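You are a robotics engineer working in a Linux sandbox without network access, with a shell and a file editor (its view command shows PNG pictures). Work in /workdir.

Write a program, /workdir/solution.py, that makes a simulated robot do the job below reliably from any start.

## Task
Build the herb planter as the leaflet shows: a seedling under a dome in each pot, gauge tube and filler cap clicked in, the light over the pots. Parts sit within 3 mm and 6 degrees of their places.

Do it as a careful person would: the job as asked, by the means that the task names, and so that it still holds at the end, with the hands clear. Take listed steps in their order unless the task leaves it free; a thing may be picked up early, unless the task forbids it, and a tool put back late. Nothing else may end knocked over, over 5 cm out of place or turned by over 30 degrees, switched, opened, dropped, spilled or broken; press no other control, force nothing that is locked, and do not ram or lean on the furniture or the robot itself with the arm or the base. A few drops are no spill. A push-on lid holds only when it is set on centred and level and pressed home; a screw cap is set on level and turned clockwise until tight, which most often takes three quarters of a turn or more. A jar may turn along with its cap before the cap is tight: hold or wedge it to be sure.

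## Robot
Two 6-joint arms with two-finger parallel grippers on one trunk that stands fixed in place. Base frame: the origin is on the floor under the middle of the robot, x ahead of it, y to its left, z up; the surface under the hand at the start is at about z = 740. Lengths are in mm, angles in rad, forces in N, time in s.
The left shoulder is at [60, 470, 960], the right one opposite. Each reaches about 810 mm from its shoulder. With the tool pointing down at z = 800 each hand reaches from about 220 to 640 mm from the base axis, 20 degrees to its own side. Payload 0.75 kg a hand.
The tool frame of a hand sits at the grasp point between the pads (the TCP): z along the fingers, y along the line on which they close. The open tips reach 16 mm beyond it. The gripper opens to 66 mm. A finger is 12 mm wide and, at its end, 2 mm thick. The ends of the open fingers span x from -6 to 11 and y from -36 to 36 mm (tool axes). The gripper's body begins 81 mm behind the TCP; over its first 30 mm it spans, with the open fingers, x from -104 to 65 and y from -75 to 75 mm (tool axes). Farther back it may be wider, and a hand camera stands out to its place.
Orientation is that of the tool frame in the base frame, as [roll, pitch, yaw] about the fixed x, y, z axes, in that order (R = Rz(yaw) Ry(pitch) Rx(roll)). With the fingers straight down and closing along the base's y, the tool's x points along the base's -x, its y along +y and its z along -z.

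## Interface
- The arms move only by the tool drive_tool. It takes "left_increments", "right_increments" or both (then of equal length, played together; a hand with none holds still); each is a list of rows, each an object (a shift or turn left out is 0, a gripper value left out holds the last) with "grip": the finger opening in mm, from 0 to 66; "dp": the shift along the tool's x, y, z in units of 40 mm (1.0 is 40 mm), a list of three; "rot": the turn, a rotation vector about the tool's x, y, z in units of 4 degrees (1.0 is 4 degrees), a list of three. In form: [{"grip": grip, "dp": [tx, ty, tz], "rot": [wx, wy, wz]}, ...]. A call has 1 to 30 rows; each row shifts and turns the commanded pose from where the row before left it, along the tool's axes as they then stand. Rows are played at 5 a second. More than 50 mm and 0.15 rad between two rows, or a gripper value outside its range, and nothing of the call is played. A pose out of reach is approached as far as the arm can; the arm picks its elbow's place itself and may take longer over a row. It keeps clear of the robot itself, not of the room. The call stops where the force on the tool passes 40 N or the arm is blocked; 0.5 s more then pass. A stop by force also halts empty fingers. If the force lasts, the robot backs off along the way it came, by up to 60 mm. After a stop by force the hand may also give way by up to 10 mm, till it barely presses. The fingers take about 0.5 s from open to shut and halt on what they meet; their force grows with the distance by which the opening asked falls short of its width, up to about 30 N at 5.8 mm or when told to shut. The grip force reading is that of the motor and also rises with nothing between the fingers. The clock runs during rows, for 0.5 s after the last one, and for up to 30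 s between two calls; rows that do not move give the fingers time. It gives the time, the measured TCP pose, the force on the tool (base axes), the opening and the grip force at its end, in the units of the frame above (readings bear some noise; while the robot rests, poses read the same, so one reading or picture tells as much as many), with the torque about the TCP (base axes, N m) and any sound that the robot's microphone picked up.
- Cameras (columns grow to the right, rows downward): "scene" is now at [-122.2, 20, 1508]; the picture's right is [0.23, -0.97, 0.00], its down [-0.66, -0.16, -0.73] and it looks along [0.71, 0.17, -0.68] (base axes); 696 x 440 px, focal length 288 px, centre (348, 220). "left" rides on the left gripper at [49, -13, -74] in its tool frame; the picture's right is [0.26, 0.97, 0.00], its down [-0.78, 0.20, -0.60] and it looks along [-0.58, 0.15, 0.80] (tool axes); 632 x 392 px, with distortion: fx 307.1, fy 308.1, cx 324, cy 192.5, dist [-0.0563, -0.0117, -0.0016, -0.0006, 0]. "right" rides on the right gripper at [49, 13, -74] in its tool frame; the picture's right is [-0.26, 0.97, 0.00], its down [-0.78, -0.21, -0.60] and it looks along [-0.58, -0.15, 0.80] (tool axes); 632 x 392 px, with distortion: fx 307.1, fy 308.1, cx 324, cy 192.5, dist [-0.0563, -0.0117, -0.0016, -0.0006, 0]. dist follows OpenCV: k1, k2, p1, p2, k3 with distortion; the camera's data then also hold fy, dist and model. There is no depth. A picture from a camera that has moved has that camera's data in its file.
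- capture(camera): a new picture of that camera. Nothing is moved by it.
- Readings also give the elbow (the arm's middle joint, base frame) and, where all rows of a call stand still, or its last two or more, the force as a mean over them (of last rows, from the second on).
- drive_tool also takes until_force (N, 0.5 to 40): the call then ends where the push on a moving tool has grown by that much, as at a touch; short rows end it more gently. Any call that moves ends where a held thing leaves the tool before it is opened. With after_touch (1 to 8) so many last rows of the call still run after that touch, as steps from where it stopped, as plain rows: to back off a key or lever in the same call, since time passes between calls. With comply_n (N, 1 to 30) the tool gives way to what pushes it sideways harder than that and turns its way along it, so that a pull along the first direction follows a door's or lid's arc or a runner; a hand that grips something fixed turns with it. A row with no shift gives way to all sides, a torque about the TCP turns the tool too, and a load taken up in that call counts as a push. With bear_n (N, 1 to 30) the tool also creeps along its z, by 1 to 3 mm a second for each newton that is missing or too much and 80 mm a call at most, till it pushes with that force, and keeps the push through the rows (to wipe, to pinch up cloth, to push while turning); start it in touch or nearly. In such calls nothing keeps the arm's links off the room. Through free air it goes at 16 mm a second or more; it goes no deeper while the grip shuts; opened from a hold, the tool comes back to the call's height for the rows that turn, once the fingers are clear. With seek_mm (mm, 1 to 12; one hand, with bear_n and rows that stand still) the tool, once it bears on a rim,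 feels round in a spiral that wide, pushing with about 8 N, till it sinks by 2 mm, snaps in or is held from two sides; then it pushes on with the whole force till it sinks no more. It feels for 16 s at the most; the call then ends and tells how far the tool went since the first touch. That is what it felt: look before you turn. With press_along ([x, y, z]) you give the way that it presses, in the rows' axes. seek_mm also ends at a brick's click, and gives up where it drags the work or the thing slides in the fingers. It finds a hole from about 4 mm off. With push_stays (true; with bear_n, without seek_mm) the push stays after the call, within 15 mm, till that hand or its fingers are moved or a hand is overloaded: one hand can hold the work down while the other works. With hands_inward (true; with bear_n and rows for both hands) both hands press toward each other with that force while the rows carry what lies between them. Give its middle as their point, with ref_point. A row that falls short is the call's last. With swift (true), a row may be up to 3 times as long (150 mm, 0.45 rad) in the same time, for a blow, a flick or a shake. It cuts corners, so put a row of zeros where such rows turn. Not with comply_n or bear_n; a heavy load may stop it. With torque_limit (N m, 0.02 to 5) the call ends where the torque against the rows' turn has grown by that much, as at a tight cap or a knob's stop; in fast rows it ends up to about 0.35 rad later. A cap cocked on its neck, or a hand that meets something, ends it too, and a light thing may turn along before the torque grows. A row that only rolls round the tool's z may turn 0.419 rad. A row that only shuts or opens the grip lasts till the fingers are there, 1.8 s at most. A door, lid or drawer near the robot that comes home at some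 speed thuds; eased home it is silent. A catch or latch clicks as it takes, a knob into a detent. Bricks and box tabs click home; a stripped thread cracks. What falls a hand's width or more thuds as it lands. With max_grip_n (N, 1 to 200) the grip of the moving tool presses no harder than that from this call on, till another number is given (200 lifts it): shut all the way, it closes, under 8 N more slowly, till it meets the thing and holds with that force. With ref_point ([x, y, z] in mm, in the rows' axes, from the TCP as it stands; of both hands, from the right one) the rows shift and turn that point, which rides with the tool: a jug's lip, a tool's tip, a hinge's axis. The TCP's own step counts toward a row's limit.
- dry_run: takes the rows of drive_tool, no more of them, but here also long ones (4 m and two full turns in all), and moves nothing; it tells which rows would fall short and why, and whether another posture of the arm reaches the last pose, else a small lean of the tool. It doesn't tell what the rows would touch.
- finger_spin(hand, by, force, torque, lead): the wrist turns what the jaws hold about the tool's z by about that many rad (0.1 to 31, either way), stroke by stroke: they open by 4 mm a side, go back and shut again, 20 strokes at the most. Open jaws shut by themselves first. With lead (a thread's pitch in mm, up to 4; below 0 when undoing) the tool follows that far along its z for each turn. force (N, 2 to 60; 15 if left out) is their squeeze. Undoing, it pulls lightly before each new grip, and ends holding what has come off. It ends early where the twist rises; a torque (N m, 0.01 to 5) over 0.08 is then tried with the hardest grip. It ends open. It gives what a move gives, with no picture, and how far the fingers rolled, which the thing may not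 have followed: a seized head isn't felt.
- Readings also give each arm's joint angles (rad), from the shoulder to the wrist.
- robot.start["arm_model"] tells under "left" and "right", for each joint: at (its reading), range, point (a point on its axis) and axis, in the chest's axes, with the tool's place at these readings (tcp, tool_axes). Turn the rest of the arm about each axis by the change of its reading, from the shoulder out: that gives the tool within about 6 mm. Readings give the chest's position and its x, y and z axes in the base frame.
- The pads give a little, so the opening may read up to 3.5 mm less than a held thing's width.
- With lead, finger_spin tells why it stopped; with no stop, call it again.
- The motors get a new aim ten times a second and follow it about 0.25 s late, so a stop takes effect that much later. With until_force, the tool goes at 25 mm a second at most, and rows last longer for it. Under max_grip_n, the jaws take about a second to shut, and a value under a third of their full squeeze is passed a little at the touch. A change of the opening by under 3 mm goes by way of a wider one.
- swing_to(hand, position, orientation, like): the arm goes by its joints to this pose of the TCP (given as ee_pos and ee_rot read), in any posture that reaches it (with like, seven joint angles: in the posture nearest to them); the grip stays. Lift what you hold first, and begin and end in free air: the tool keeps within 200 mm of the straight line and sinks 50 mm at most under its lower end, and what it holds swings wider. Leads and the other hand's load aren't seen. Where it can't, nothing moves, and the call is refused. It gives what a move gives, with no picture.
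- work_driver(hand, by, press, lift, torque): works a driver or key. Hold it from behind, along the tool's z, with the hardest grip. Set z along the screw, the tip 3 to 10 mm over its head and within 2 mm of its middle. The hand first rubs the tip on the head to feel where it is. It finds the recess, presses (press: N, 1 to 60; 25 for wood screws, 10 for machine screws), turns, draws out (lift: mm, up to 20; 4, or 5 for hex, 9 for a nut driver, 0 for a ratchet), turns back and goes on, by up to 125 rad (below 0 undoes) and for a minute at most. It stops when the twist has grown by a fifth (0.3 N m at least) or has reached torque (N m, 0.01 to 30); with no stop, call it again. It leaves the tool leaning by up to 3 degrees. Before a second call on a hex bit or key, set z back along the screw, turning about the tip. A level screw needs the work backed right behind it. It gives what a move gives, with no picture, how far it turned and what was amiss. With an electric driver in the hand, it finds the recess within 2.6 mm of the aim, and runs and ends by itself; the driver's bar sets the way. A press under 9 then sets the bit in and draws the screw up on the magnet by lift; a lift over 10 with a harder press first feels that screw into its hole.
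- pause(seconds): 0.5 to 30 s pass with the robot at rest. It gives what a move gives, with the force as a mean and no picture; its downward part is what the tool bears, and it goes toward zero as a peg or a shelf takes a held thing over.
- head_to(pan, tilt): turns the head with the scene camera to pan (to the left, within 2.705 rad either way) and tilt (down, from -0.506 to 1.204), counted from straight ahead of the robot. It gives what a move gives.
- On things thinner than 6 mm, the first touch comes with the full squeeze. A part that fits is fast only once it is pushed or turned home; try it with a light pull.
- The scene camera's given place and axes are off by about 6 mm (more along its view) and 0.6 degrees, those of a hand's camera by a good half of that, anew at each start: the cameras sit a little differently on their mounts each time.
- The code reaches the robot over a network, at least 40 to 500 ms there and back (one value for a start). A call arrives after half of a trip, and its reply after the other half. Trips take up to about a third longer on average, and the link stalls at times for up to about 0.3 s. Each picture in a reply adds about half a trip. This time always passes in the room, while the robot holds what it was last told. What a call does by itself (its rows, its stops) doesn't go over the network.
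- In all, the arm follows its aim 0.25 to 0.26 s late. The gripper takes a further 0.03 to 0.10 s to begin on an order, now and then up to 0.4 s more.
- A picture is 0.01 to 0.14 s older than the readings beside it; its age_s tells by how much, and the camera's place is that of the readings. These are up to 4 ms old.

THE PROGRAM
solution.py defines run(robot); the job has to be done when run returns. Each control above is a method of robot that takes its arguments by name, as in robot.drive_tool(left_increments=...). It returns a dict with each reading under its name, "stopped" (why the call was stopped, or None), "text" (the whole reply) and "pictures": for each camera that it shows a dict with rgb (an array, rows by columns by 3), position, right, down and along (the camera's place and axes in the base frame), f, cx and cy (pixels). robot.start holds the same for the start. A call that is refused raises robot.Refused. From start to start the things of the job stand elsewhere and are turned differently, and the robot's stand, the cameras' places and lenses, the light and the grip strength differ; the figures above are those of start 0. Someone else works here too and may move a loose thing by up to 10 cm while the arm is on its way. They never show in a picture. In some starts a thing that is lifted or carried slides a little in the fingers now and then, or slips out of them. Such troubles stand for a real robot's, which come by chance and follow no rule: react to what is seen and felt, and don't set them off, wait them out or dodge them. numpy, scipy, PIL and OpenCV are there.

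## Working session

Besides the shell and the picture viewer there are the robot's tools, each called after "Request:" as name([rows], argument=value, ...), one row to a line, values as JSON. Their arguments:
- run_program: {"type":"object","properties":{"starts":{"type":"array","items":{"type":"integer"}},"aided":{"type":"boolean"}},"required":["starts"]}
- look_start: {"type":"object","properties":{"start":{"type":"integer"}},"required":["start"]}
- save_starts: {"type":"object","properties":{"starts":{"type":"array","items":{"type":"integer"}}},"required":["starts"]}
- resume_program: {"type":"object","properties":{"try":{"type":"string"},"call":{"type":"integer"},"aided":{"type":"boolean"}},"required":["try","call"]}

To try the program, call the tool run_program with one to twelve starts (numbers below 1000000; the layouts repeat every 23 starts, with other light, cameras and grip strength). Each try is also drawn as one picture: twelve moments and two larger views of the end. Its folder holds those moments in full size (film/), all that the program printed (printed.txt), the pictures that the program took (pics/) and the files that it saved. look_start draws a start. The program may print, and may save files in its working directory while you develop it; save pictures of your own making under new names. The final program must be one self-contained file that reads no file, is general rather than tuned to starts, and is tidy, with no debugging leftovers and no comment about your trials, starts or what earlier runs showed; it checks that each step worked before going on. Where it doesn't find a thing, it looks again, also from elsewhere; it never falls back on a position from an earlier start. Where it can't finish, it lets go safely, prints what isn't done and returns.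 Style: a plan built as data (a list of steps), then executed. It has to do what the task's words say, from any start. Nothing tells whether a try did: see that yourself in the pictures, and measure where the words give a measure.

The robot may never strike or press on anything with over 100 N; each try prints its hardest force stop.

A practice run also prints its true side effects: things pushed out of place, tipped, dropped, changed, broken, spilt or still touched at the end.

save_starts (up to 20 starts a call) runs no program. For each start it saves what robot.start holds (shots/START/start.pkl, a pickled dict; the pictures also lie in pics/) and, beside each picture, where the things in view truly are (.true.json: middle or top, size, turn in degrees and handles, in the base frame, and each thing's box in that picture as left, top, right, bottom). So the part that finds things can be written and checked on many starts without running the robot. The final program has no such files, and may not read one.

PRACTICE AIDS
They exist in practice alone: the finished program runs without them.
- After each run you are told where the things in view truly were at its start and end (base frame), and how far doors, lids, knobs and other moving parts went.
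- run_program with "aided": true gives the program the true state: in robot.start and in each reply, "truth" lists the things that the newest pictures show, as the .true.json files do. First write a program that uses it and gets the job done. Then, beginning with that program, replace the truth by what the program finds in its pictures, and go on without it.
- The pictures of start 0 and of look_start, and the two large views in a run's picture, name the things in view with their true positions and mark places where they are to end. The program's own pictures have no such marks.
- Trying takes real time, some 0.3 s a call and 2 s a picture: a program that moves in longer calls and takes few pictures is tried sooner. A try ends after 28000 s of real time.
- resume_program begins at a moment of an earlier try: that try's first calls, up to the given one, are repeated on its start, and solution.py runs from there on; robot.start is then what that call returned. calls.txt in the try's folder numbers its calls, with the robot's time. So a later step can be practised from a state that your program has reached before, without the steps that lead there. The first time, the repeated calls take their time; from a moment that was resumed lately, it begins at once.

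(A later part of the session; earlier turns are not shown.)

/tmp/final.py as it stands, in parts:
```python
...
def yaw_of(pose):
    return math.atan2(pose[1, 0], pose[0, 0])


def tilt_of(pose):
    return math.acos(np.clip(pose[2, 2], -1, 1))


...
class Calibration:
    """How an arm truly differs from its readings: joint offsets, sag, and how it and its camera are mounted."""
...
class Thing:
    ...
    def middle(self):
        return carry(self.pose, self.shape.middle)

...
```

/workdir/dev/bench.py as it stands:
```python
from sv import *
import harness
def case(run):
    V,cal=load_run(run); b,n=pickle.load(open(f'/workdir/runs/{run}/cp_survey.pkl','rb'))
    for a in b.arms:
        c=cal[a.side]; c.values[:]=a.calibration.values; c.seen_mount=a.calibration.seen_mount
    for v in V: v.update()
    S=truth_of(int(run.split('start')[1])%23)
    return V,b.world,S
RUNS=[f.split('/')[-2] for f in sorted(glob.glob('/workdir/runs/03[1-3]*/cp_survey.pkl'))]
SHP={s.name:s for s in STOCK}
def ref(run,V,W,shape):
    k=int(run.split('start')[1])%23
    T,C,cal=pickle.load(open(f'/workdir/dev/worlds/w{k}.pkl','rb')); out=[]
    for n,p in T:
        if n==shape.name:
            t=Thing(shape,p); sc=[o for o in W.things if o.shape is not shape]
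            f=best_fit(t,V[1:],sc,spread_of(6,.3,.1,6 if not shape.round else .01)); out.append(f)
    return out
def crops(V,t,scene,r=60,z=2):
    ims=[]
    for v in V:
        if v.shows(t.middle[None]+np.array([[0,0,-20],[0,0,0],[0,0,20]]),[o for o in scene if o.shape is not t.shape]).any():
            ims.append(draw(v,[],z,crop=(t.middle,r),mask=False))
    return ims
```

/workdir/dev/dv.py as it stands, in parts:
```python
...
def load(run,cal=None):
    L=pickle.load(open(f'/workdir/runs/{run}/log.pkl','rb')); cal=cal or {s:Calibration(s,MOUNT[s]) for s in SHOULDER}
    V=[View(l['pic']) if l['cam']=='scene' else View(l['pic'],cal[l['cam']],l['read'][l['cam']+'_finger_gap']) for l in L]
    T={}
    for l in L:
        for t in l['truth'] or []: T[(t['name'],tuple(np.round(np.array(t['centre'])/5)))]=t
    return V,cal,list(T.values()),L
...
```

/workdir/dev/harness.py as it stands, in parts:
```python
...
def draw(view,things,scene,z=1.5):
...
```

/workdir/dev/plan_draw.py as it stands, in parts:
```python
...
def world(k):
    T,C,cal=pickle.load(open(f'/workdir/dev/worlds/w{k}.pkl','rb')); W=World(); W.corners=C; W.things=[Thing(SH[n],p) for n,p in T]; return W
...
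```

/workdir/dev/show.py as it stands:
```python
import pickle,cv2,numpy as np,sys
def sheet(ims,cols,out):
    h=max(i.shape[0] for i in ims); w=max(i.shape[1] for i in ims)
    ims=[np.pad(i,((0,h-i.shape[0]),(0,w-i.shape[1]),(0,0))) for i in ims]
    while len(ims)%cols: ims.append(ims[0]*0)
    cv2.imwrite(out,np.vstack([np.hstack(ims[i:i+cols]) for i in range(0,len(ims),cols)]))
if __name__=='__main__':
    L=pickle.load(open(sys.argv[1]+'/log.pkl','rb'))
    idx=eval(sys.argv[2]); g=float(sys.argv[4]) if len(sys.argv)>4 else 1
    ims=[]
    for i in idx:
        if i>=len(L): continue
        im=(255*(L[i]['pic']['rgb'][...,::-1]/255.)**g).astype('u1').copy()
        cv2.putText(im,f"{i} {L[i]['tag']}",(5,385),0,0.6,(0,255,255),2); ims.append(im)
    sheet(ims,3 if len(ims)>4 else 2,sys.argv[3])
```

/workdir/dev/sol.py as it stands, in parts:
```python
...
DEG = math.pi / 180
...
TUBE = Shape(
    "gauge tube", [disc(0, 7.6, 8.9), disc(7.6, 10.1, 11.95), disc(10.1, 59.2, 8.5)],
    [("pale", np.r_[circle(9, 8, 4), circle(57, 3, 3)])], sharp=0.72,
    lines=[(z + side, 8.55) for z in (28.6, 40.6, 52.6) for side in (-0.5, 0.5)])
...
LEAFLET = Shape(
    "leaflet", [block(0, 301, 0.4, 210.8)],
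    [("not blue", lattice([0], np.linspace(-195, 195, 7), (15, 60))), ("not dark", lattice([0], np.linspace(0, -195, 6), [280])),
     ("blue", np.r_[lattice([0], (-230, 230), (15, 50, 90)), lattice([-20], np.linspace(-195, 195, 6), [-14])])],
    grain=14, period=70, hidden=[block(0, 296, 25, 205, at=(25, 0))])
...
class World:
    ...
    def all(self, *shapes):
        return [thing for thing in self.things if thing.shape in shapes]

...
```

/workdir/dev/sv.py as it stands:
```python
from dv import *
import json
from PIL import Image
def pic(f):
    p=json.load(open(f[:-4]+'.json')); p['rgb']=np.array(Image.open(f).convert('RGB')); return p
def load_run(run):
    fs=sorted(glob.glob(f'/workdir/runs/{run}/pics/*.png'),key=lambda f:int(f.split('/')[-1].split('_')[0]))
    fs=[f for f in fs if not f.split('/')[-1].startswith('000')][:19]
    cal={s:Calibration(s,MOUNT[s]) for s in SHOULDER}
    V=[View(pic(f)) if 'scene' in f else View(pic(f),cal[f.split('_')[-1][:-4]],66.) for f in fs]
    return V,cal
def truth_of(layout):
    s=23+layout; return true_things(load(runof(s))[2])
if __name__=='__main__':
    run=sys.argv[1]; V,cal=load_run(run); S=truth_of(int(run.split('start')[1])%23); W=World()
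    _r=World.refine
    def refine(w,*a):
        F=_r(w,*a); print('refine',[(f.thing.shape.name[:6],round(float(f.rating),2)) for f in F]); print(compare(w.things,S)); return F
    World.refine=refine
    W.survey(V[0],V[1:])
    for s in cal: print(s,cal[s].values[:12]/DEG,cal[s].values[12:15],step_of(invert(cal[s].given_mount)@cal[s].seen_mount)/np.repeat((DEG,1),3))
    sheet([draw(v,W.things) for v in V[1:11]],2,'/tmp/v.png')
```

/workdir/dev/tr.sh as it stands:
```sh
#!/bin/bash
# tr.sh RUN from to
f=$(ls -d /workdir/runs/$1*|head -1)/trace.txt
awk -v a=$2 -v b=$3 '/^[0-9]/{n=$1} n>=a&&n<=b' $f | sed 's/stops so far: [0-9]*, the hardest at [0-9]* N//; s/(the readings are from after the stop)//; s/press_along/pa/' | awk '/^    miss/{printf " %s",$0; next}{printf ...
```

View /tmp/v.png

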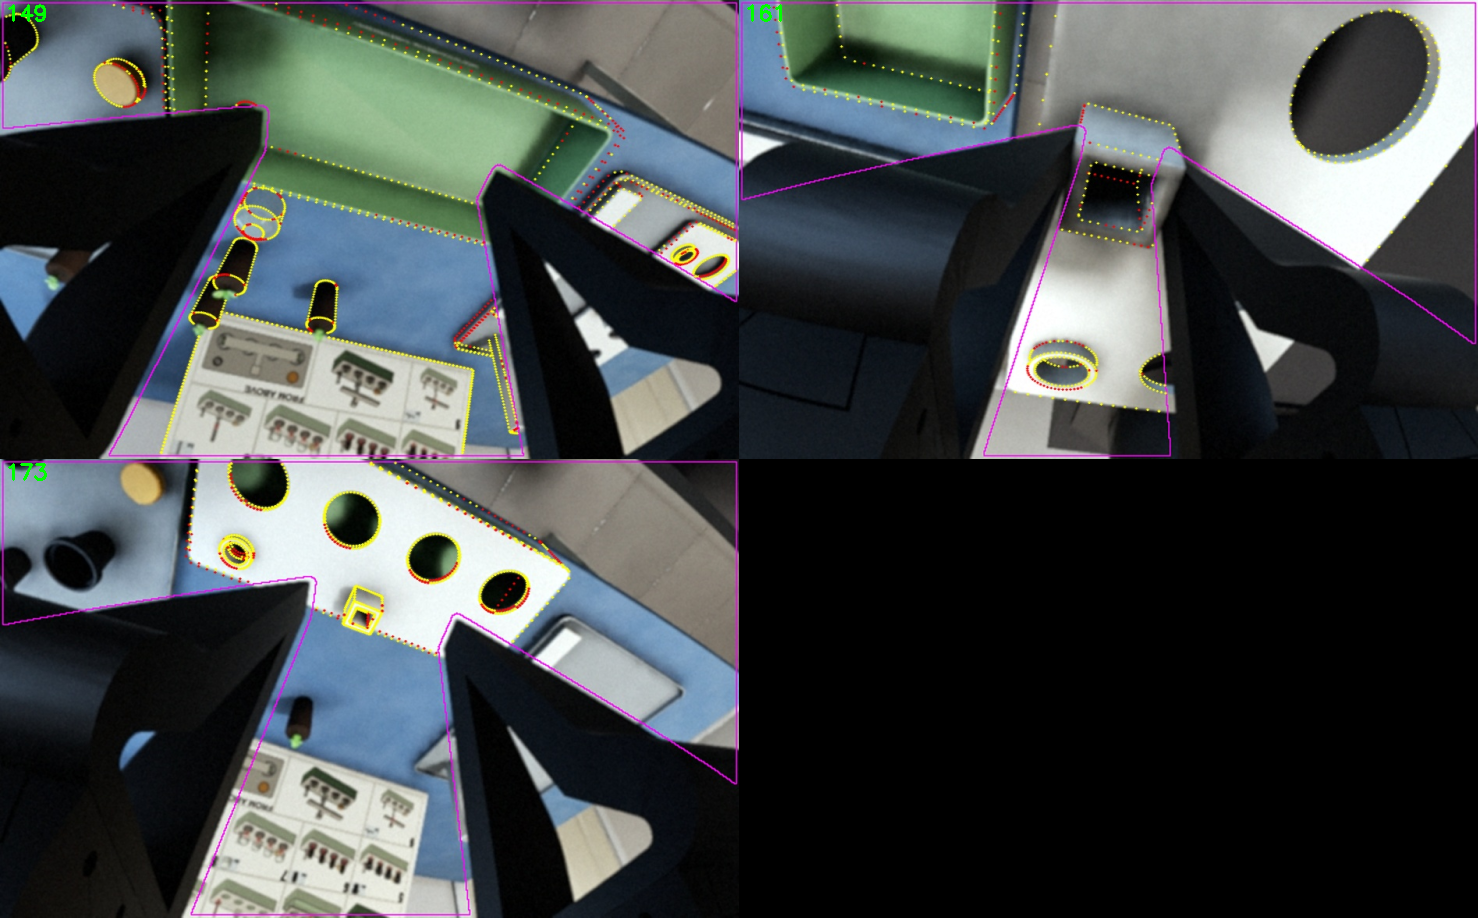

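```bash
cd /workdir/dev; ./tr.sh 035_start88 40 96 190; cat vs.py
```

```text
40 74s l 12 [400.1 378.7 975.7] F [ 6.1 -1.9 1.5] gap 66.0 0.1 
41 capture left
42 77s l 13 [ 171. 559.7 1015.6] F [2.6 0.7 1.5] gap 66.0 0.0 
 CHECKPOINT survey 42
 route 0.0 filler cap False right tilt 0 q [1.04, 0.93, 1.09, -0.0, 1.12, -0.42] [0.79, 0.64, 1.65, 0.0, 0.85, -0.25]
43 113s r 24 [334.4 -20.3 837.8] F [-2.9 -5.5 1.5] gap 66.0 0.0 
44 capture right
 refit filler cap step [0. 0. 0.] [0.6 1.1 0. ] doubt [0.1 0.1 0. ] [0.2 0.3 0.6] rating 1.06 seen 62 vs truth 
45 115s r 6 [341.3 1.8 792.8] F [-2.3 -5.6 1.9] gap 49.0 0.0 
46 116s r 6 [344.1 5.7 788.6] F [-0.7 -2.5 1.9] gap 49.0 0.1 miss [2.8 2.2 2.2] [ 0.7 -0.7 -0.3]
47 capture right
 refit filler cap step [0. 0. 0.] [-0.2 -0.4 0. ] doubt [0.1 0.1 0. ] [0.1 0.1 0.3] rating 1.06 seen 78 vs truth 
48 118s r 6 [341.5 3.6 780.7] F [-0.2 -0.6 1.9] gap 49.0 0.0 miss [0.4 0.6 1.4] [-0.2 -0. 0.4]
49 120s r 5 [340.2 3.4 770.2] F [0.7 0.6 1.5] gap 49.0 0.0 
 lowered [-0.9 0.4 -1.4]
50 121s r 4 [340.2 3.8 763.4] F [0. 0.3 1.9] gap 49.0 0.0 
 lowered [-0.8 0.8 0.9]
51 123s r 3 [340.5 3.7 763. ] F [ 0.7 -0.7 6.5] gap 32.2 33.2 
52 125s r 9 [339.6 1.8 784.1] F [ 3.2 4. -3.6] gap 32.2 32.9 
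53 129s r 15 [ 382.5 -143.2 793.9] F [0.4 0.7 3.5] gap 32.2 32.8 
54 capture right
 load filler cap step [-0.4 -0.2 -0. ] [-0.4 -0.1 0.5] doubt [0.8 0.6 1. ] [0.1 0.2 0.3] rating 1.05 seen 53 vs truth 
55 131s r 6 [ 380.1 -146.1 784.8] F [0.2 0.1 2.2] gap 32.2 32.5 miss [-0.2 -0.2 -0.4] [-0. 0.2 0.1]
56 132s r 5 [ 379.5 -145.6 774.6] F [ 0.2 -0.1 1.9] gap 32.2 33.3 
 lowered [-0.7 0.1 -0.6]
57 135s r 9 {'bear_n': 3.0, 'pa': [-0.01, 0.07, 1.0]} [ 379.6 -145. 766.9] F [-0.2 -0.6 7.8] gap 32.2 33.0 
58 136s r 5 [ 379. -145.8 767.3] F [ 1.6 -0.4 0.9] gap 32.2 32.6 
59 138s r 3 [ 378.3 -146.2 767.1] F [0.5 0.7 0.8] gap 50.2 0.1 
60 140s r 8 [ 377.8 -147.1 788. ] F [ 0. -0.4 -4.7] gap 50.2 0.0 
61 140s r 0 {'position': [377.8, -147.1, 803.0], 'orientation': [-3.09, -0.02, -2.0]} [ 373.4 -151.3 788.9] F [ 1.9 1.8 -2.8] gap 50.2 0.1 
 route 2.3 dome False left tilt 16 q [0.81, 1.09, 0.76, -0.25, 1.14, 1.04] [-0.35, 0.58, 1.79, 0.3, 0.56, -0.85]
62 151s r 20 [ 165.7 -568.8 1019.6] F [ 2.3 -1.3 0.6] gap 50.2 0.1 
63 156s l 23 [485.2 57.3 835.8] F [-1.7 2.4 1.4] gap 66.0 0.1 
64 capture left
 refit dome step [0. 0. 0.] [-1.1 0.2 0. ] doubt [0.1 0.1 0. ] [0.4 0.1 0.5] rating 0.90 seen 132 vs truth 
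65 159s l 8 [518.2 52.6 816.2] F [-8.1 8.7 1.2] gap 58.0 0.1 
66 161s l 7 [518.9 56.6 805.1] F [ 6.4 -6.6 0.5] gap 58.0 0.1 miss [ 0.6 2.3 -5.7] [-0. 0.1 0.3]
67 capture left
 refit dome step [ 0. 0. -0.] [ 0.2 -0.2 0. ] doubt [0.1 0.1 0. ] [0.2 0.1 0.3] rating 0.85 seen 150 vs truth 
68 163s l 6 [518.3 53.4 810.3] F [-7.8 7.5 0.2] gap 58.0 0.1 miss [-0.1 -0.7 6.5] [-0.1 -0.1 0.1]
69 165s l 6 [520.3 52.7 807. ] F [ 1. -0.4 2.7] gap 58.0 0.1 miss [ 1.9 -1.4 2.5] [-0.4 -0.4 -0.1]
70 167s l 7 [518.3 54.5 804.2] F [-4.3 4.6 1.5] gap 58.0 0.1 miss [-0.7 0.8 -0.5] [ 0.1 0.3 -0.1]
71 168s l 5 [518.6 54.3 793.7] F [-1.5 1.6 2.8] gap 58.0 0.0 
 lowered [0.2 0.1 0.2]
72 170s l 5 [518.6 54.1 783.3] F [-2.8 2.4 2.8] gap 58.0 0.2 
 lowered [ 0.1 -0.1 0.5]
73 171s l 5 [518.1 53.9 771.4] F [-2.6 1.6 2.2] gap 58.0 0.0 
 lowered [-0.4 -0.4 -0.7]
74 173s l 3 [518.3 53.7 770.7] F [-5.2 4.3 3.5] gap 41.8 32.7 
75 175s l 9 [519.8 55.5 791.4] F [ 1.4 -3.1 -5. ] gap 41.8 33.4 
76 180s l 19 [593.6 344.4 942.2] F [11.5 -3.2 0.1] gap 41.6 32.2 
77 184s l 19 [516.9 598.9 792.3] F [0.6 0.2 2.6] gap 41.6 32.2 
78 capture left
 load dome step [ 1.2 0.6 -0.2] [-1.3 -0. 0.5] doubt [0.4 0.3 1. ] [0.1 0.1 0.3] rating 0.74 seen 127 vs truth 
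79 186s l 7 [514.3 602.9 789. ] F [1.1 0.7 1.5] gap 41.6 32.4 miss [ 0. -0.5 -0.6] [-0. -0.1 0. ]
80 188s l 5 [514.1 602. 781.1] F [0.8 0.7 2. ] gap 41.6 32.2 
 lowered [-0.3 -1.5 1.6]
81 190s l 9 {'bear_n': 3.0, 'pa': [0.31, -0.02, 0.95]} [514.7 602.5 772.2] F [-2.2 -0.5 8.7] gap 41.6 32.3 
82 192s l 5 [514.2 602.1 772.3] F [ 0.6 -0.1 1.9] gap 41.6 31.9 
83 193s l 3 [513.3 602.5 771.8] F [1.8 1.4 0. ] gap 52.6 0.0 
84 196s l 11 [514.8 601.3 811.4] F [-0.5 -0.2 -4. ] gap 52.6 0.0 
85 197s l 0 {'position': [514.8, 601.3, 826.4], 'orientation': [3.14, 0.32, 2.93]} [509.1 599.3 811.1] F [ 1.6 0.8 -3.7] gap 52.6 0.0 
 route 0.2 trough False left tilt 0 q [0.51, 0.64, 1.55, 0.0, 0.95, 0.5] [0.79, 0.59, 1.63, -0.0, 0.91, 1.58]
86 206s l 15 [455.4 235.3 857.3] F [-0.2 -0.5 3.2] gap 52.6 0.1 
87 capture left
 refit trough step [ 0. 0. -0.1] [4.3 0.7 0. ] doubt [0.1 0.1 0.1] [0.9 0.2 0.3] rating 0.84 seen 141 vs truth 
88 209s l 6 [475.1 239.4 828.4] F [-3.7 2. 1.5] gap 17.6 0.0 
89 210s l 7 [482.1 238.7 829.7] F [-2.6 2.3 1.5] gap 17.6 0.1 miss [2.9 0.9 0.7] [-0.4 -0.6 0.2]
90 capture left
 refit trough step [ 0. 0. -0.] [-0.2 -0.2 0. ] doubt [0.1 0.1 0.1] [1.8 0.2 0.3] rating 0.85 seen 101 vs truth 
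91 213s l 6 [479.9 237.5 823.3] F [-0.2 0.4 2.9] gap 17.6 0.1 miss [ 0.8 -0.1 1.3] [-0.2 0.1 -0.3]
92 214s l 5 [479.4 237.3 812.8] F [ 0.7 -0.2 2.4] gap 17.6 0.1 
 lowered [ 0.3 -0.4 -0.3]
93 216s l 5 [478.7 237. 802.3] F [ 1. -1.4 1.8] gap 17.6 0.0 
 lowered [-0.5 -0.7 -0.5]
94 218s l 5 [478.5 237. 793.5] F [ 1.1 -0.1 2.8] gap 17.6 0.1 
 lowered [-0.8 -0.8 0.9]
95 219s l 3 [478.6 237.3 793.1] F [ 2.8 -0.9 5.6] gap 2.8 33.0 
96 224s l 21 [437. 208.9 793.1] F [7.5 1.3 1.1] gap 2.8 32.8 
import sys,cv2,glob
from show import sheet
run=glob.glob(f'/workdir/runs/{sys.argv[1]}*')[0]
ims=[]
for n in sys.argv[2:]:
    im=cv2.imread(f'{run}/v{int(n):04d}.jpg'); im=cv2.resize(im,None,fx=.78,fy=.78,interpolation=cv2.INTER_AREA) if len(sys.argv)>4 else im; cv2.putText(im,n,(5,20),0,.7,(0,255,0),2); ims.append(im)
sheet(ims,2 if len(ims)>2 else 1,'/tmp/v.png')
```

```bash
cd /workdir/dev; cat ../runs/035_start88/printed.txt | tail -40 | cut -c1-250; cat > t88.py <<'E'
from harness import *
np.set_printoptions(precision=1)
w,views,a=pickle.load(open('/workdir/runs/035_start88/review0149.pkl','rb'))
for t in w.things: print(t.shape.name,t.middle,round(yaw_of(t.pose)/DEG,1),round(tilt_of(t.pose)/DEG,1))
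print(w.corners)
for v in views: print(v.eye, v.calibration.values/Calibration.SPREAD)
ims=[draw(v,w.things,w.things,1.2) for v in views]
from show import sheet
sheet(ims,2,'/tmp/v.png')
E
python t88.py
```

```text
Trying again, since something is in the way of the left hand.
Trying again, since the float does not go into its seat.
Trying again, since the float does not go into its seat.
Trying again, since the float does not go into its seat.
Trying again, since the float does not go into its seat.
Trying again, since the float does not go into its seat.
Trying again, since the deck is not where it was.
Trying again, since the deck is not where it was.
Trying again, since the deck is not where it was.
Trying again, since the float does not go into its seat.
Trying again, since the deck is not where it was.
Trying again, since the deck is not where it was.
Trying again, since the deck is not where it was.
FAILED float
undone ['float', 'filler cap', 'gauge tube', 'pot 1', 'pot 2', 'pot 3', 'pot 4', 'seedling 1', 'seedling 2', 'seedling 3', 'seedling 4', 'dome 1', 'dome 2', 'dome 3', 'dome 4', 'post', 'lamp'] cpu 467
trough [340.3  50.5 777.2] -89.1 0.3
deck [487.8 462.4 765.6] 177.5 0.2
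lamp [440.  330.3 756.3] -2.5 0.4
leaflet [789.  123.8 861.5] -4.4 30.3
tray [ 476.8 -246.   747. ] -0.6 0.2
tray [485.2 403.5 746.8] -2.5 0.4
pot [ 738.6 -267.3  766. ] 0.1 0.1
pot [ 510.2 -281.5  770.4] -1.3 0.0
pot [ 457.5 -191.8  770.2] 0.4 0.0
pot [ 360.2 -238.9  771.6] 15.0 0.0
seedling [ 583.2 -216.3  780.6] 0.9 0.0
seedling [581.6  63.2 776.1] -3.7 0.1
seedling [619.6 -67.3 776.1] -1.6 0.0
seedling [541.4 -41.3 776.5] 2.1 0.0
filler cap [ 374.9 -149.2  754.3] 60.0 0.0
float [ 555.4 -348.   788.5] -0.0 0.0
post [607.4 324.2 809.3] -3.3 0.1
dome [473.4 -27.6 761. ] 6.5 0.1
dome [ 391.5 -405.4  761.7] -2.4 0.0
dome [510.9 599.3 761.4] -15.0 0.0
dome [ 464.5 -351.1  765.9] 1.3 0.1
gauge tube [ 558.2 -426.9  749.1] 85.8 94.2
[[ 256. -524.]
 [ 996. -524.]
 [ 996.  672.]
 [ 256.  672.]]
[ 410.5  153.4 1021.3] [ 0.3 -0.2  0.2 -0.7  0.3 -0.3  0.1 -0.2 -0.2 -0.   0.5 -0.1 -0.2  0.1  0.1  0.3 -0.2 -0.1 -0.1 -0.7 -0.2]
[ 250.1  137.9 1024.2] [ 0.3 -0.2  0.2 -0.7  0.3 -0.3  0.1 -0.2 -0.2 -0.   0.5 -0.1 -0.2  0.1  0.1  0.3 -0.2 -0.1 -0.1 -0.7 -0.2]
[ 220.4   16.2 1030.3] [ 0.3 -0.2  0.2 -0.7  0.3 -0.3  0.1 -0.2 -0.2 -0.   0.5 -0.1 -0.2  0.1  0.1  0.3 -0.2 -0.1 -0.1 -0.7 -0.2]
```

View /tmp/v.png

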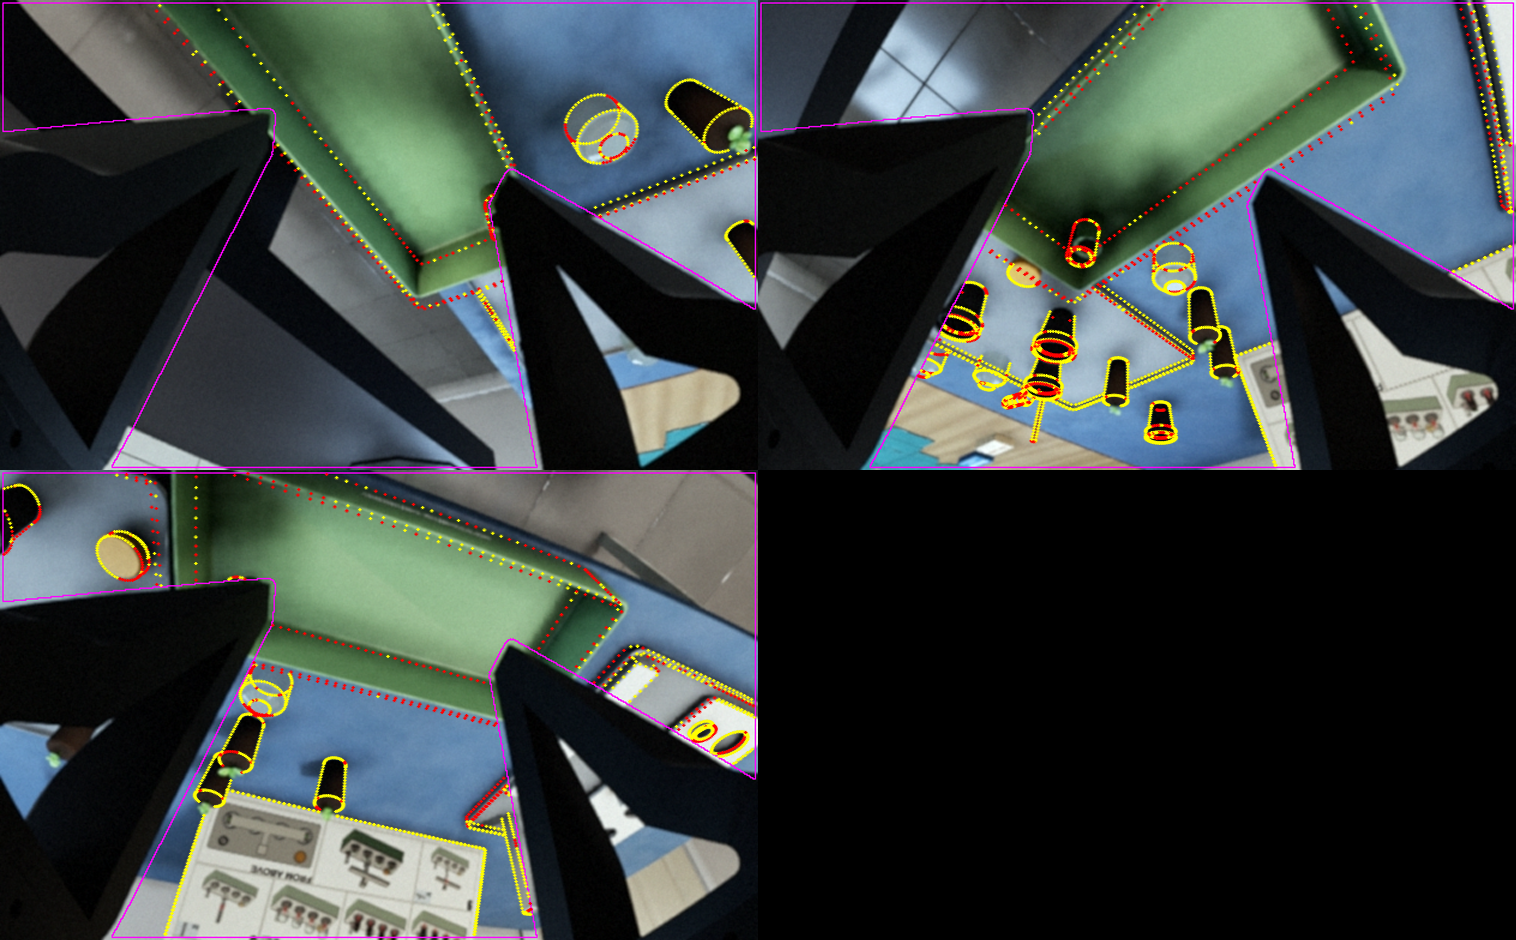

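```bash
cd /workdir/dev; grep -h "fit_seated deck" ../runs/03[2-5]_*/trace.txt | cut -c1-130 | head -70; cat > t88b.py <<'E'
from harness import *
import glob
for f in sorted(glob.glob('/workdir/runs/03[2-5]_*/cp_survey.pkl')):
    b,n=pickle.load(open(f,'rb')); s=int(f.split('start')[1].split('/')[0])
    odd=[(t.shape.name,t.middle.round().tolist(),round(tilt_of(t.pose)/DEG)) for t in b.world.things if tilt_of(t.pose)>.1 and t.shape is not LEAFLET]
    if odd or s%23==19: print(f,s%23,odd,[t.middle for t in b.world.all(TUBE)],[t.shape.name for t in b.world.lost])
E
python t88b.py; ls ../runs/035_start88/film | head -20
```

```text
    fit_seated deck step [-0.3  0.1 -0.1] [ 0.7 -2.8 -0.6] doubt [0.3 0.6 0.1] [0.3 0.2 0.7] rating 1.04 seen 317 vs truth [ 6.1 -
    fit_seated deck step [0.1 0.5 0. ] [-2.1 -0.5 -0.3] doubt [0.3 0.7 0.1] [0.2 0.2 0.6] rating 1.07 seen 339 vs truth [1.4 2.3 3
    fit_seated deck step [0.  0.3 0. ] [-1.1 -1.3  0.3] doubt [0.5 0.6 0.1] [0.3 0.3 0.7] rating 1.03 seen 284 vs truth [1.8 1.  4
    fit_seated deck step [ 0.1  0.4 -0.3] [ 2.  -0.2 -0.5] doubt [0.4 0.3 0.2] [0.2 0.3 0.5] rating 0.96 seen 351 vs truth [-5.3  
    fit_seated deck step [-0.   0.2  0. ] [-0.4  1.6 -0.9] doubt [0.3 0.6 0.1] [0.3 0.2 0.5] rating 1.05 seen 378 vs truth [ 0.2 -
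    fit_seated deck step [-0.2 -0.2 -0.3] [-2.1 -1.6 -0.5] doubt [0.3 0.4 0.2] [0.4 0.2 0.4] rating 0.91 seen 432 vs truth [ 1.4 -
    fit_seated deck step [-0.1  0.4 -0. ] [-2.8  1.9 -0.3] doubt [0.4 0.5 0.1] [0.3 0.3 0.7] rating 1.00 seen 307 vs truth [2.1 3.
    fit_seated deck step [-0.   0.1  0. ] [-0.6 -2.6 -0.7] doubt [0.3 0.5 0.1] [0.3 0.2 0.4] rating 1.04 seen 462 vs truth [-3.2 -
    fit_seated deck step [ 0.1  0.5 -0. ] [1.4 2.5 0.1] doubt [0.3 0.6 0.1] [0.2 0.4 0.7] rating 0.99 seen 292 vs truth [-2.2 -0.4
    fit_seated deck step [ 0.2  0.  -0.1] [ 2.   1.7 -0.3] doubt [0.3 0.3 0.2] [0.3 0.4 0.5] rating 0.95 seen 347 vs truth [ 2.1 -
    fit_seated deck step [-0.3  0.1 -0.7] [ 0.2 -3.9  1.1] doubt [0.3 0.6 0.2] [0.3 0.3 0.8] rating 1.00 seen 314 vs truth [-1.1  
    fit_seated deck step [0.  0.5 0.2] [ 0.7  2.2 -0.4] doubt [0.1 0.3 0.1] [0.1 0.1 0.2] rating 0.95 seen 1203 vs truth [-1.5  2.
    fit_seated deck step [0.3 0.1 0.3] [-1.1  2.7  0.1] doubt [0.3 0.6 0.1] [0.2 0.3 0.7] rating 1.02 seen 295 vs truth 
    fit_seated deck step [0.2 0.2 0.2] [-1.3  2.  -0.1] doubt [0.4 0.3 0.2] [0.2 0.3 0.6] rating 0.84 seen 389 vs truth 
    fit_seated deck step [-0.   0.4 -0. ] [-1.1  2.6 -0.8] doubt [0.3 0.6 0.1] [0.2 0.3 0.7] rating 1.04 seen 291 vs truth 
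    fit_seated deck step [ 0.2  0.2 -0.5] [-0.4  1.2 -0.9] doubt [0.4 0.3 0.2] [0.2 0.3 0.6] rating 0.94 seen 368 vs truth 
    fit_seated deck step [-0.2  0.2 -0. ] [-4.1  1.7 -0.2] doubt [0.3 0.5 0.2] [0.4 0.2 0.7] rating 1.01 seen 316 vs truth 
    fit_seated deck step [0.  0.2 0.2] [-0.8 -1.7 -0.6] doubt [0.2 0.2 0.1] [0.1 0.1 0.2] rating 1.02 seen 1126 vs truth 
    fit_seated deck step [ 0.1  0.1 -0.4] [ 4.5  1.2 -0.5] doubt [0.4 0.3 0.2] [0.2 0.4 0.4] rating 0.98 seen 385 vs truth 
    fit_seated deck step [ 0.   0.2 -0.1] [ 1.   0.6 -0.8] doubt [0.3 0.1 0.1] [0.1 0.1 0.2] rating 1.04 seen 1195 vs truth 
    fit_seated deck step [0.  0.1 0. ] [ 1.4 -0.1 -0.2] doubt [0.4 0.5 0.1] [0.3 0.3 0.7] rating 1.04 seen 296 vs truth 
    fit_seated deck step [-0.   0.6  0.1] [ 0.5  3.3 -0.1] doubt [0.3 0.6 0.1] [0.2 0.4 0.7] rating 0.99 seen 302 vs truth 
    fit_seated deck step [ 0.   0.2 -0.1] [3.4 0.8 1.1] doubt [0.3 0.6 0.1] [0.3 0.2 0.7] rating 1.06 seen 327 vs truth 
    fit_seated deck step [0.2 0.3 0.4] [-0.8 -1.1  0.7] doubt [0.1 0.3 0.1] [0.1 0.1 0.2] rating 1.00 seen 1181 vs truth 
    fit_seated deck step [-0.1  0.1 -1. ] [-1.5  1.1  1.9] doubt [0.6 0.3 0.1] [0.2 0.3 0.6] rating 1.06 seen 343 vs truth 
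    fit_seated deck step [ 0.   0.2 -0. ] [ 0.7  1.2 -0. ] doubt [0.4 0.5 0.1] [0.3 0.3 0.7] rating 1.03 seen 283 vs truth 
    fit_seated deck step [0.1 0.5 0. ] [-1.9  2.1 -0.5] doubt [0.3 0.6 0.1] [0.2 0.4 0.7] rating 0.98 seen 304 vs truth 
    fit_seated deck step [0.1 0.2 0. ] [-1.3  2.3 -0.5] doubt [0.3 0.6 0.1] [0.2 0.4 0.7] rating 0.98 seen 333 vs truth 
    fit_seated deck step [-0.   0.3 -0.1] [-0.7  0.2 -0.3] doubt [0.3 0.6 0.1] [0.3 0.2 0.5] rating 1.03 seen 375 vs truth 
    fit_seated deck step [ 0.1  0.2 -0.3] [ 2.1  0.1 -0.6] doubt [0.4 0.3 0.2] [0.2 0.3 0.6] rating 0.88 seen 370 vs truth 
    fit_seated deck step [ 0.3  0.1 -0.1] [ 0.1  0.3 -0.7] doubt [0.3 0.2 0.2] [0.3 0.4 0.5] rating 0.94 seen 366 vs truth 
    fit_seated deck step [0.1 0.5 0.1] [-1.5  2.8  0. ] doubt [0.3 0.6 0.1] [0.2 0.4 0.7] rating 0.96 seen 313 vs truth 
    fit_seated deck step [0.  0.1 0. ] [ 1.7 -0.4 -0.4] doubt [0.4 0.5 0.1] [0.3 0.3 0.7] rating 1.02 seen 297 vs truth 
    fit_seated deck step [0.1 0.5 0. ] [-1.4  3.   0.2] doubt [0.3 0.6 0.1] [0.2 0.4 0.7] rating 0.97 seen 310 vs truth 
    fit_seated deck step [ 0.2 -0.  -0.1] [ 0.1  0.7 -1.4] doubt [0.3 0.3 0.2] [0.3 0.5 0.5] rating 0.89 seen 348 vs truth 
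    fit_seated deck step [-0.2  0.2 -0. ] [-0.4 -3.9  0.6] doubt [0.3 0.6 0.1] [0.2 0.3 0.8] rating 1.01 seen 348 vs truth 
    fit_seated deck step [ 0.   0.2 -0.2] [-0.3 -3.1 -0.7] doubt [0.1 0.3 0.1] [0.1 0.1 0.2] rating 0.93 seen 1182 vs truth 
    fit_seated deck step [ 0.   0.4 -0. ] [-1.2  2.3 -0.9] doubt [0.3 0.6 0.1] [0.2 0.4 0.7] rating 1.03 seen 328 vs truth 
    fit_seated deck step [ 0.2  0.7 -0.1] [ 0.4 -1.   0.6] doubt [0.3 0.6 0.1] [0.2 0.2 0.6] rating 1.07 seen 347 vs truth 
    fit_seated deck step [-0.   0.2  0. ] [ 1.3  0.1 -0.3] doubt [0.4 0.5 0.1] [0.3 0.3 0.7] rating 1.03 seen 287 vs truth 
    fit_seated deck step [-0.   0.3 -0. ] [-2.6  1.3 -1.1] doubt [0.3 0.4 0.2] [0.4 0.2 0.4] rating 0.96 seen 392 vs truth 
    fit_seated deck step [0.1 0.3 0.1] [-2.6  1.3 -1.1] doubt [0.3 0.4 0.2] [0.4 0.2 0.5] rating 0.96 seen 389 vs truth 
    fit_seated deck step [0.  0.2 0. ] [-0.2 -0.6 -0.7] doubt [0.3 0.6 0.1] [0.3 0.2 0.5] rating 1.03 seen 383 vs truth 
    fit_seated deck step [0.  0.2 0. ] [-0.2 -0.6 -0.8] doubt [0.3 0.6 0.1] [0.3 0.2 0.5] rating 1.03 seen 383 vs truth 
    fit_seated deck step [ 0.2  0.1 -0.5] [-1.7  1.5 -0.6] doubt [0.4 0.3 0.2] [0.2 0.4 0.7] rating 0.91 seen 369 vs truth 
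    fit_seated deck step [ 0.2  0.1 -0.5] [-1.7  1.6 -0.5] doubt [0.4 0.3 0.2] [0.2 0.4 0.7] rating 0.91 seen 369 vs truth 
    fit_seated deck step [-0.1  0.2 -0. ] [ 0.6 -1.3 -0.6] doubt [0.5 0.4 0.1] [0.3 0.3 0.7] rating 1.05 seen 288 vs truth 
    fit_seated deck step [-0.1  0.2 -0. ] [ 0.6 -1.3 -0.6] doubt [0.5 0.4 0.1] [0.3 0.3 0.8] rating 1.05 seen 288 vs truth 
    fit_seated deck step [-0.1 -0.1  0. ] [-1.2  2.8 -0.7] doubt [0.3 0.6 0.1] [0.2 0.2 0.7] rating 1.08 seen 300 vs truth 
    fit_seated deck step [-0.  -0.1  0. ] [-1.2  2.9 -0.8] doubt [0.3 0.6 0.1] [0.2 0.3 0.8] rating 1.08 seen 299 vs truth 
    fit_seated deck step [ 0.  0. -0.] [-2.3  0.4 -1. ] doubt [0.4 0.4 0.1] [0.3 0.2 0.7] rating 1.01 seen 322 vs truth 
    fit_seated deck step [ 0.  0. -0.] [-2.4  0.4 -1. ] doubt [0.4 0.4 0.1] [0.3 0.3 0.7] rating 1.01 seen 322 vs truth 
    fit_seated deck step [-0.1  0.5 -0. ] [-2.1  2.3 -0.4] doubt [0.4 0.6 0.1] [0.2 0.3 0.7] rating 1.03 seen 301 vs truth 
    fit_seated deck step [-0.1  0.5 -0. ] [-2.2  2.4 -0.3] doubt [0.4 0.6 0.1] [0.2 0.3 0.7] rating 1.03 seen 301 vs truth 
    fit_seated deck step [-0.2  3.5 -0.3] [-1.3  1.8 -3.3] doubt [0.3 0.6 0.2] [0.3 0.2 0.6] rating 0.96 seen 363 vs truth 
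    fit_seated deck step [-0.3  3.9 -0.2] [-1.4  1.8 -3.5] doubt [0.4 0.9 0.2] [0.4 0.2 0.6] rating 0.94 seen 350 vs truth 
    fit_seated deck step [ 0.1  0.3 -0.4] [-2.   1.4 -0.3] doubt [0.4 0.3 0.2] [0.2 0.3 0.5] rating 0.92 seen 404 vs truth 
    fit_seated deck step [ 0.1  0.3 -0.4] [-2.   1.4 -0.3] doubt [0.4 0.3 0.2] [0.2 0.3 0.6] rating 0.92 seen 404 vs truth 
    fit_seated deck step [0.1 0.2 0.1] [-2.2  1.  -0.5] doubt [0.4 0.5 0.1] [0.3 0.3 0.7] rating 1.02 seen 323 vs truth 
    fit_seated deck step [0.1 0.2 0.1] [-2.3  1.1 -0.4] doubt [0.4 0.5 0.1] [0.3 0.3 0.7] rating 1.02 seen 323 vs truth 
    fit_seated deck step [0.  0.1 0.3] [-2.7  1.9 -1.2] doubt [0.3 0.4 0.2] [0.4 0.2 0.5] rating 0.95 seen 365 vs truth 
    fit_seated deck step [0.1 0.1 0.3] [-2.7  1.9 -1.2] doubt [0.3 0.4 0.2] [0.4 0.2 0.5] rating 0.94 seen 365 vs truth 
    fit_seated deck step [0.  0.1 0. ] [-2.5  1.8 -0.7] doubt [0.4 0.5 0.1] [0.3 0.3 0.7] rating 1.02 seen 303 vs truth 
    fit_seated deck step [0.  0.2 0. ] [-2.6  1.8 -0.6] doubt [0.4 0.6 0.1] [0.3 0.3 0.7] rating 1.02 seen 303 vs truth 
/workdir/runs/033_start65/cp_survey.pkl 19 [] [] ['gauge tube']
/workdir/runs/033_start66/cp_survey.pkl 20 [('gauge tube', [752.0, 303.0, 748.0], 94)] [array([751.7, 302.6, 748.3])] []
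/workdir/runs/035_start88/cp_survey.pkl 19 [('gauge tube', [558.0, -427.0, 749.0], 94)] [array([ 558.2, -426.9,  749.1])] []
00_0s.png
01_48s.png
02_161s.png
03_262s.png
04_410s.png
05_635s.png
06_969s.png
07_1199s.png
08_1477s.png
09_1825s.png
10_2366s.png
11_2780s.png
```

```bash
cd /workdir; ls shots | tr '\n' ' '; python - <<'E'
import json,glob
for s in (19,20):
  for f in glob.glob(f'/workdir/shots/{s}/pics/*scene.true.json'):
    d=json.load(open(f)); d=d if isinstance(d,list) else d.get('things',d)
    for t in d:
        if 'tube' in t['name']: print(s,t)
E
grep -n "tube" runs/033_start65/trace.txt | head -20 | cut -c1-220; grep -n "tube" runs/033_start66/trace.txt | head -20 | cut -c1-220; cat dev/b1.py dev/b2.py
```

```text
0 1 10 11 12 13 14 15 16 17 18 19 2 20 21 22 3 4 5 6 7 8 9 50:    reviewed; lost ['gauge tube'] missing ['gauge tube'] not upright []
57:    reviewed; lost ['gauge tube'] missing ['gauge tube'] not upright []
64:    reviewed; lost ['gauge tube'] missing ['gauge tube'] not upright []
71:    reviewed; lost ['gauge tube'] missing ['gauge tube'] not upright []
78:    reviewed; lost [] missing [] not upright [('gauge tube', [546.0, -76.0, 768.0], 179)]
578:    reviewed; lost [] missing [] not upright [('gauge tube', [546.0, -76.0, 768.0], 179)]
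659:    reviewed; lost [] missing [] not upright [('gauge tube', [546.0, -76.0, 768.0], 179)]
740:    reviewed; lost [] missing [] not upright [('gauge tube', [546.0, -76.0, 768.0], 179)]
827:    reviewed; lost ['gauge tube'] missing ['gauge tube'] not upright []
835:    reviewed; lost ['gauge tube'] missing ['gauge tube'] not upright []
842:    reviewed; lost ['gauge tube'] missing ['gauge tube'] not upright []
849:    reviewed; lost ['gauge tube'] missing ['gauge tube'] not upright []
857:    reviewed; lost [] missing [] not upright [('gauge tube', [545.0, -73.0, 768.0], 179)]
433:    TROUBLE no grasp takes the gauge tube to its seat
436:    TROUBLE no grasp takes the gauge tube to its seat
439:    TROUBLE no grasp takes the gauge tube to its seat
442:    TROUBLE no grasp takes the gauge tube to its seat
443:    TROUBLE no grasp takes the gauge tube to its seat
444:    TROUBLE no grasp takes the gauge tube to its seat
445:    TROUBLE no grasp takes the gauge tube to its seat
446:    TROUBLE no grasp takes the gauge tube to its seat
447:    TROUBLE no grasp takes the gauge tube to its seat
448:    TROUBLE no grasp takes the gauge tube to its seat
449:    TROUBLE no grasp takes the gauge tube to its seat
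450:    TROUBLE no grasp takes the gauge tube to its seat
451:    FAILED gauge tube
from bench import *
ALL=RUNS+[runof(s) for s in range(23,46)]
def views_of(rn):
    if rn[:2]=='01': V,cal,T,L=load(rn); return V
    return load_run(rn)[0]
def judge(W,rn):
    k=int(rn.split('start')[1])%23; T=pickle.load(open(f'/workdir/dev/worlds/w{k}.pkl','rb'))[0]; R=[Thing(SHP[n],p) for n,p in T]
    same=lambda a,b:a.shape is b.shape and length(a.middle-b.middle)<22 and abs(a.middle[2]-b.middle[2])<(3 if a.shape.grain<5 else 6) and abs(tilt_of(a.pose)-tilt_of(b.pose))<.3
    f=lambda t:(t.shape.name,t.middle.round().astype(int).tolist(),round(tilt_of(t.pose)/DEG))
    return [f(r) for r in R if not any(same(r,t) for t in W.things)],[f(t) for t in W.things if not any(same(r,t) for r in R)]
if __name__=='__main__':
    for rn in ALL[int(sys.argv[1])::2]:
        V=views_of(rn); W=World(); t=time.process_time()
        try: W.calibrate(V[0],V[1:])
        except Trouble as e: print(rn,e)
        for v in V: v.forget()
        pickle.dump((W,V),open(f'/tmp/pre/{rn}.pkl','wb'))
        m,x=judge(W,rn); print(rn,len(V),'%.0fs'%(time.process_time()-t),[a for a in m if a[0] in('trough','deck','lamp','leaflet')],x,flush=True)
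from b1 import *
runs=ALL[int(sys.argv[1])::2] if sys.argv[1].isdigit() and len(sys.argv[1])==1 else sys.argv[1:]
for rn in runs:
    W,V=pickle.load(open(f'/tmp/pre/{rn}.pkl','rb')); t=time.process_time()
    fl=open(f'/tmp/pre/{rn}.log','w'); sol.log=lambda *a:print(*a,file=fl)
    try: W.take_stock(V)
    except Trouble as e: print(rn,e)
    print(rn,'%.0fs'%(time.process_time()-t),*judge(W,rn),flush=True); fl.close()
    for v in V: v.forget()
    pickle.dump((W,V),open(f'/tmp/pre/{rn}.post','wb'))
```

```bash
cd /workdir/dev; cat bench.py | head -40; python - <<'E'
from harness import *
T=pickle.load(open('/workdir/dev/worlds/w19.pkl','rb'))[0]
for n,p in T:
    if 'tube' in n or 'float' in n: print(n,p[:3,3],tilt_of(p)/DEG)
E
ls ../runs/035_start88/pics | head -50
```

```text
from sv import *
import harness
def case(run):
    V,cal=load_run(run); b,n=pickle.load(open(f'/workdir/runs/{run}/cp_survey.pkl','rb'))
    for a in b.arms:
        c=cal[a.side]; c.values[:]=a.calibration.values; c.seen_mount=a.calibration.seen_mount
    for v in V: v.update()
    S=truth_of(int(run.split('start')[1])%23)
    return V,b.world,S
RUNS=[f.split('/')[-2] for f in sorted(glob.glob('/workdir/runs/03[1-3]*/cp_survey.pkl'))]
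SHP={s.name:s for s in STOCK}
def ref(run,V,W,shape):
    k=int(run.split('start')[1])%23
    T,C,cal=pickle.load(open(f'/workdir/dev/worlds/w{k}.pkl','rb')); out=[]
    for n,p in T:
        if n==shape.name:
            t=Thing(shape,p); sc=[o for o in W.things if o.shape is not shape]
            f=best_fit(t,V[1:],sc,spread_of(6,.3,.1,6 if not shape.round else .01)); out.append(f)
    return out
def crops(V,t,scene,r=60,z=2):
    ims=[]
    for v in V:
        if v.shows(t.middle[None]+np.array([[0,0,-20],[0,0,0],[0,0,20]]),[o for o in scene if o.shape is not t.shape]).any():
            ims.append(draw(v,[],z,crop=(t.middle,r),mask=False))
    return ims
float [ 558.1 -346.6  743.5] 0.05551443572231464
gauge tube [ 562.4 -397.9  751.8] 93.24605501996776
000_left.json
000_left.png
000_right.json
000_right.png
000_scene.json
000_scene.png
005_scene.json
005_scene.png
007_right.json
007_right.png
010_right.json
010_right.png
013_right.json
013_right.png
015_right.json
015_right.png
018_right.json
018_right.png
020_right.json
020_right.png
023_right.json
023_right.png
025_right.json
025_right.png
028_right.json
028_right.png
030_right.json
030_right.png
034_left.json
034_left.png
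037_left.json
037_left.png
039_left.json
039_left.png
042_left.json
042_left.png
044_left.json
044_left.png
047_left.json
047_left.png
049_left.json
049_left.png
052_left.json
052_left.png
056_right.json
056_right.png
059_right.json
059_right.png
068_right.json
068_right.png
```

Request:
look_start(start=88)

```text
clock: 0.0
left_ee_pos: [338.0, 101.2, 994.7]
left_ee_rot: [3.128, -0.007, 3.14]
left_contact_force: [1.1, -0.8, -0.2]
left_wrist_torque: [0.01, 0.04, -0.02]
left_finger_gap: 66.0
left_grip_force: 0.1
left_joint angles: [0.927, 0.377, 0.0, 1.269, -0.002, 1.51, 0.923]
left_elbow: [160.0, 337.9, 1217.1]
right_ee_pos: [328.6, -129.1, 1047.8]
right_ee_rot: [-3.129, -0.007, -3.137]
right_contact_force: [0.0, 0.1, -0.2]
right_wrist_torque: [0.03, 0.0, -0.03]
right_finger_gap: 66.0
right_grip_force: 0.1
right_joint angles: [0.904, 0.269, 0.0, 1.255, -0.002, 1.634, 0.899]
right_elbow: [145.0, -361.9, 1232.9]
chest position: [-0.2, -0.2, 960.1]
chest axes: [[1.0, 0.0004, 0.0], [-0.0004, 1.0, 0.0], [0.0, 0.0, 1.0]]
head pan, tilt: [0.18, 0.993]
pictures: runs/036_start88/pics/000_scene.png, runs/036_start88/pics/000_right.png, runs/036_start88/pics/000_left.png
```

```bash
cd /workdir; ls runs/036_start88/pics; python - <<'E'
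import cv2,numpy as np
a=cv2.imread('/workdir/runs/036_start88/pics/000_scene.png'); print(a.shape)
b=[cv2.imread(f'/workdir/runs/035_start88/pics/{n}_right.png') for n in ('023','025','028','030')]
top=cv2.resize(a,(1264,int(a.shape[0]*1264/a.shape[1])))
cv2.imwrite('/tmp/v.png',np.vstack([top,np.hstack(b[:2]),np.hstack(b[2:])]))
E
```

```text
000_left.json
000_left.png
000_right.json
000_right.png
000_scene.json
000_scene.png
(440, 696, 3)
```

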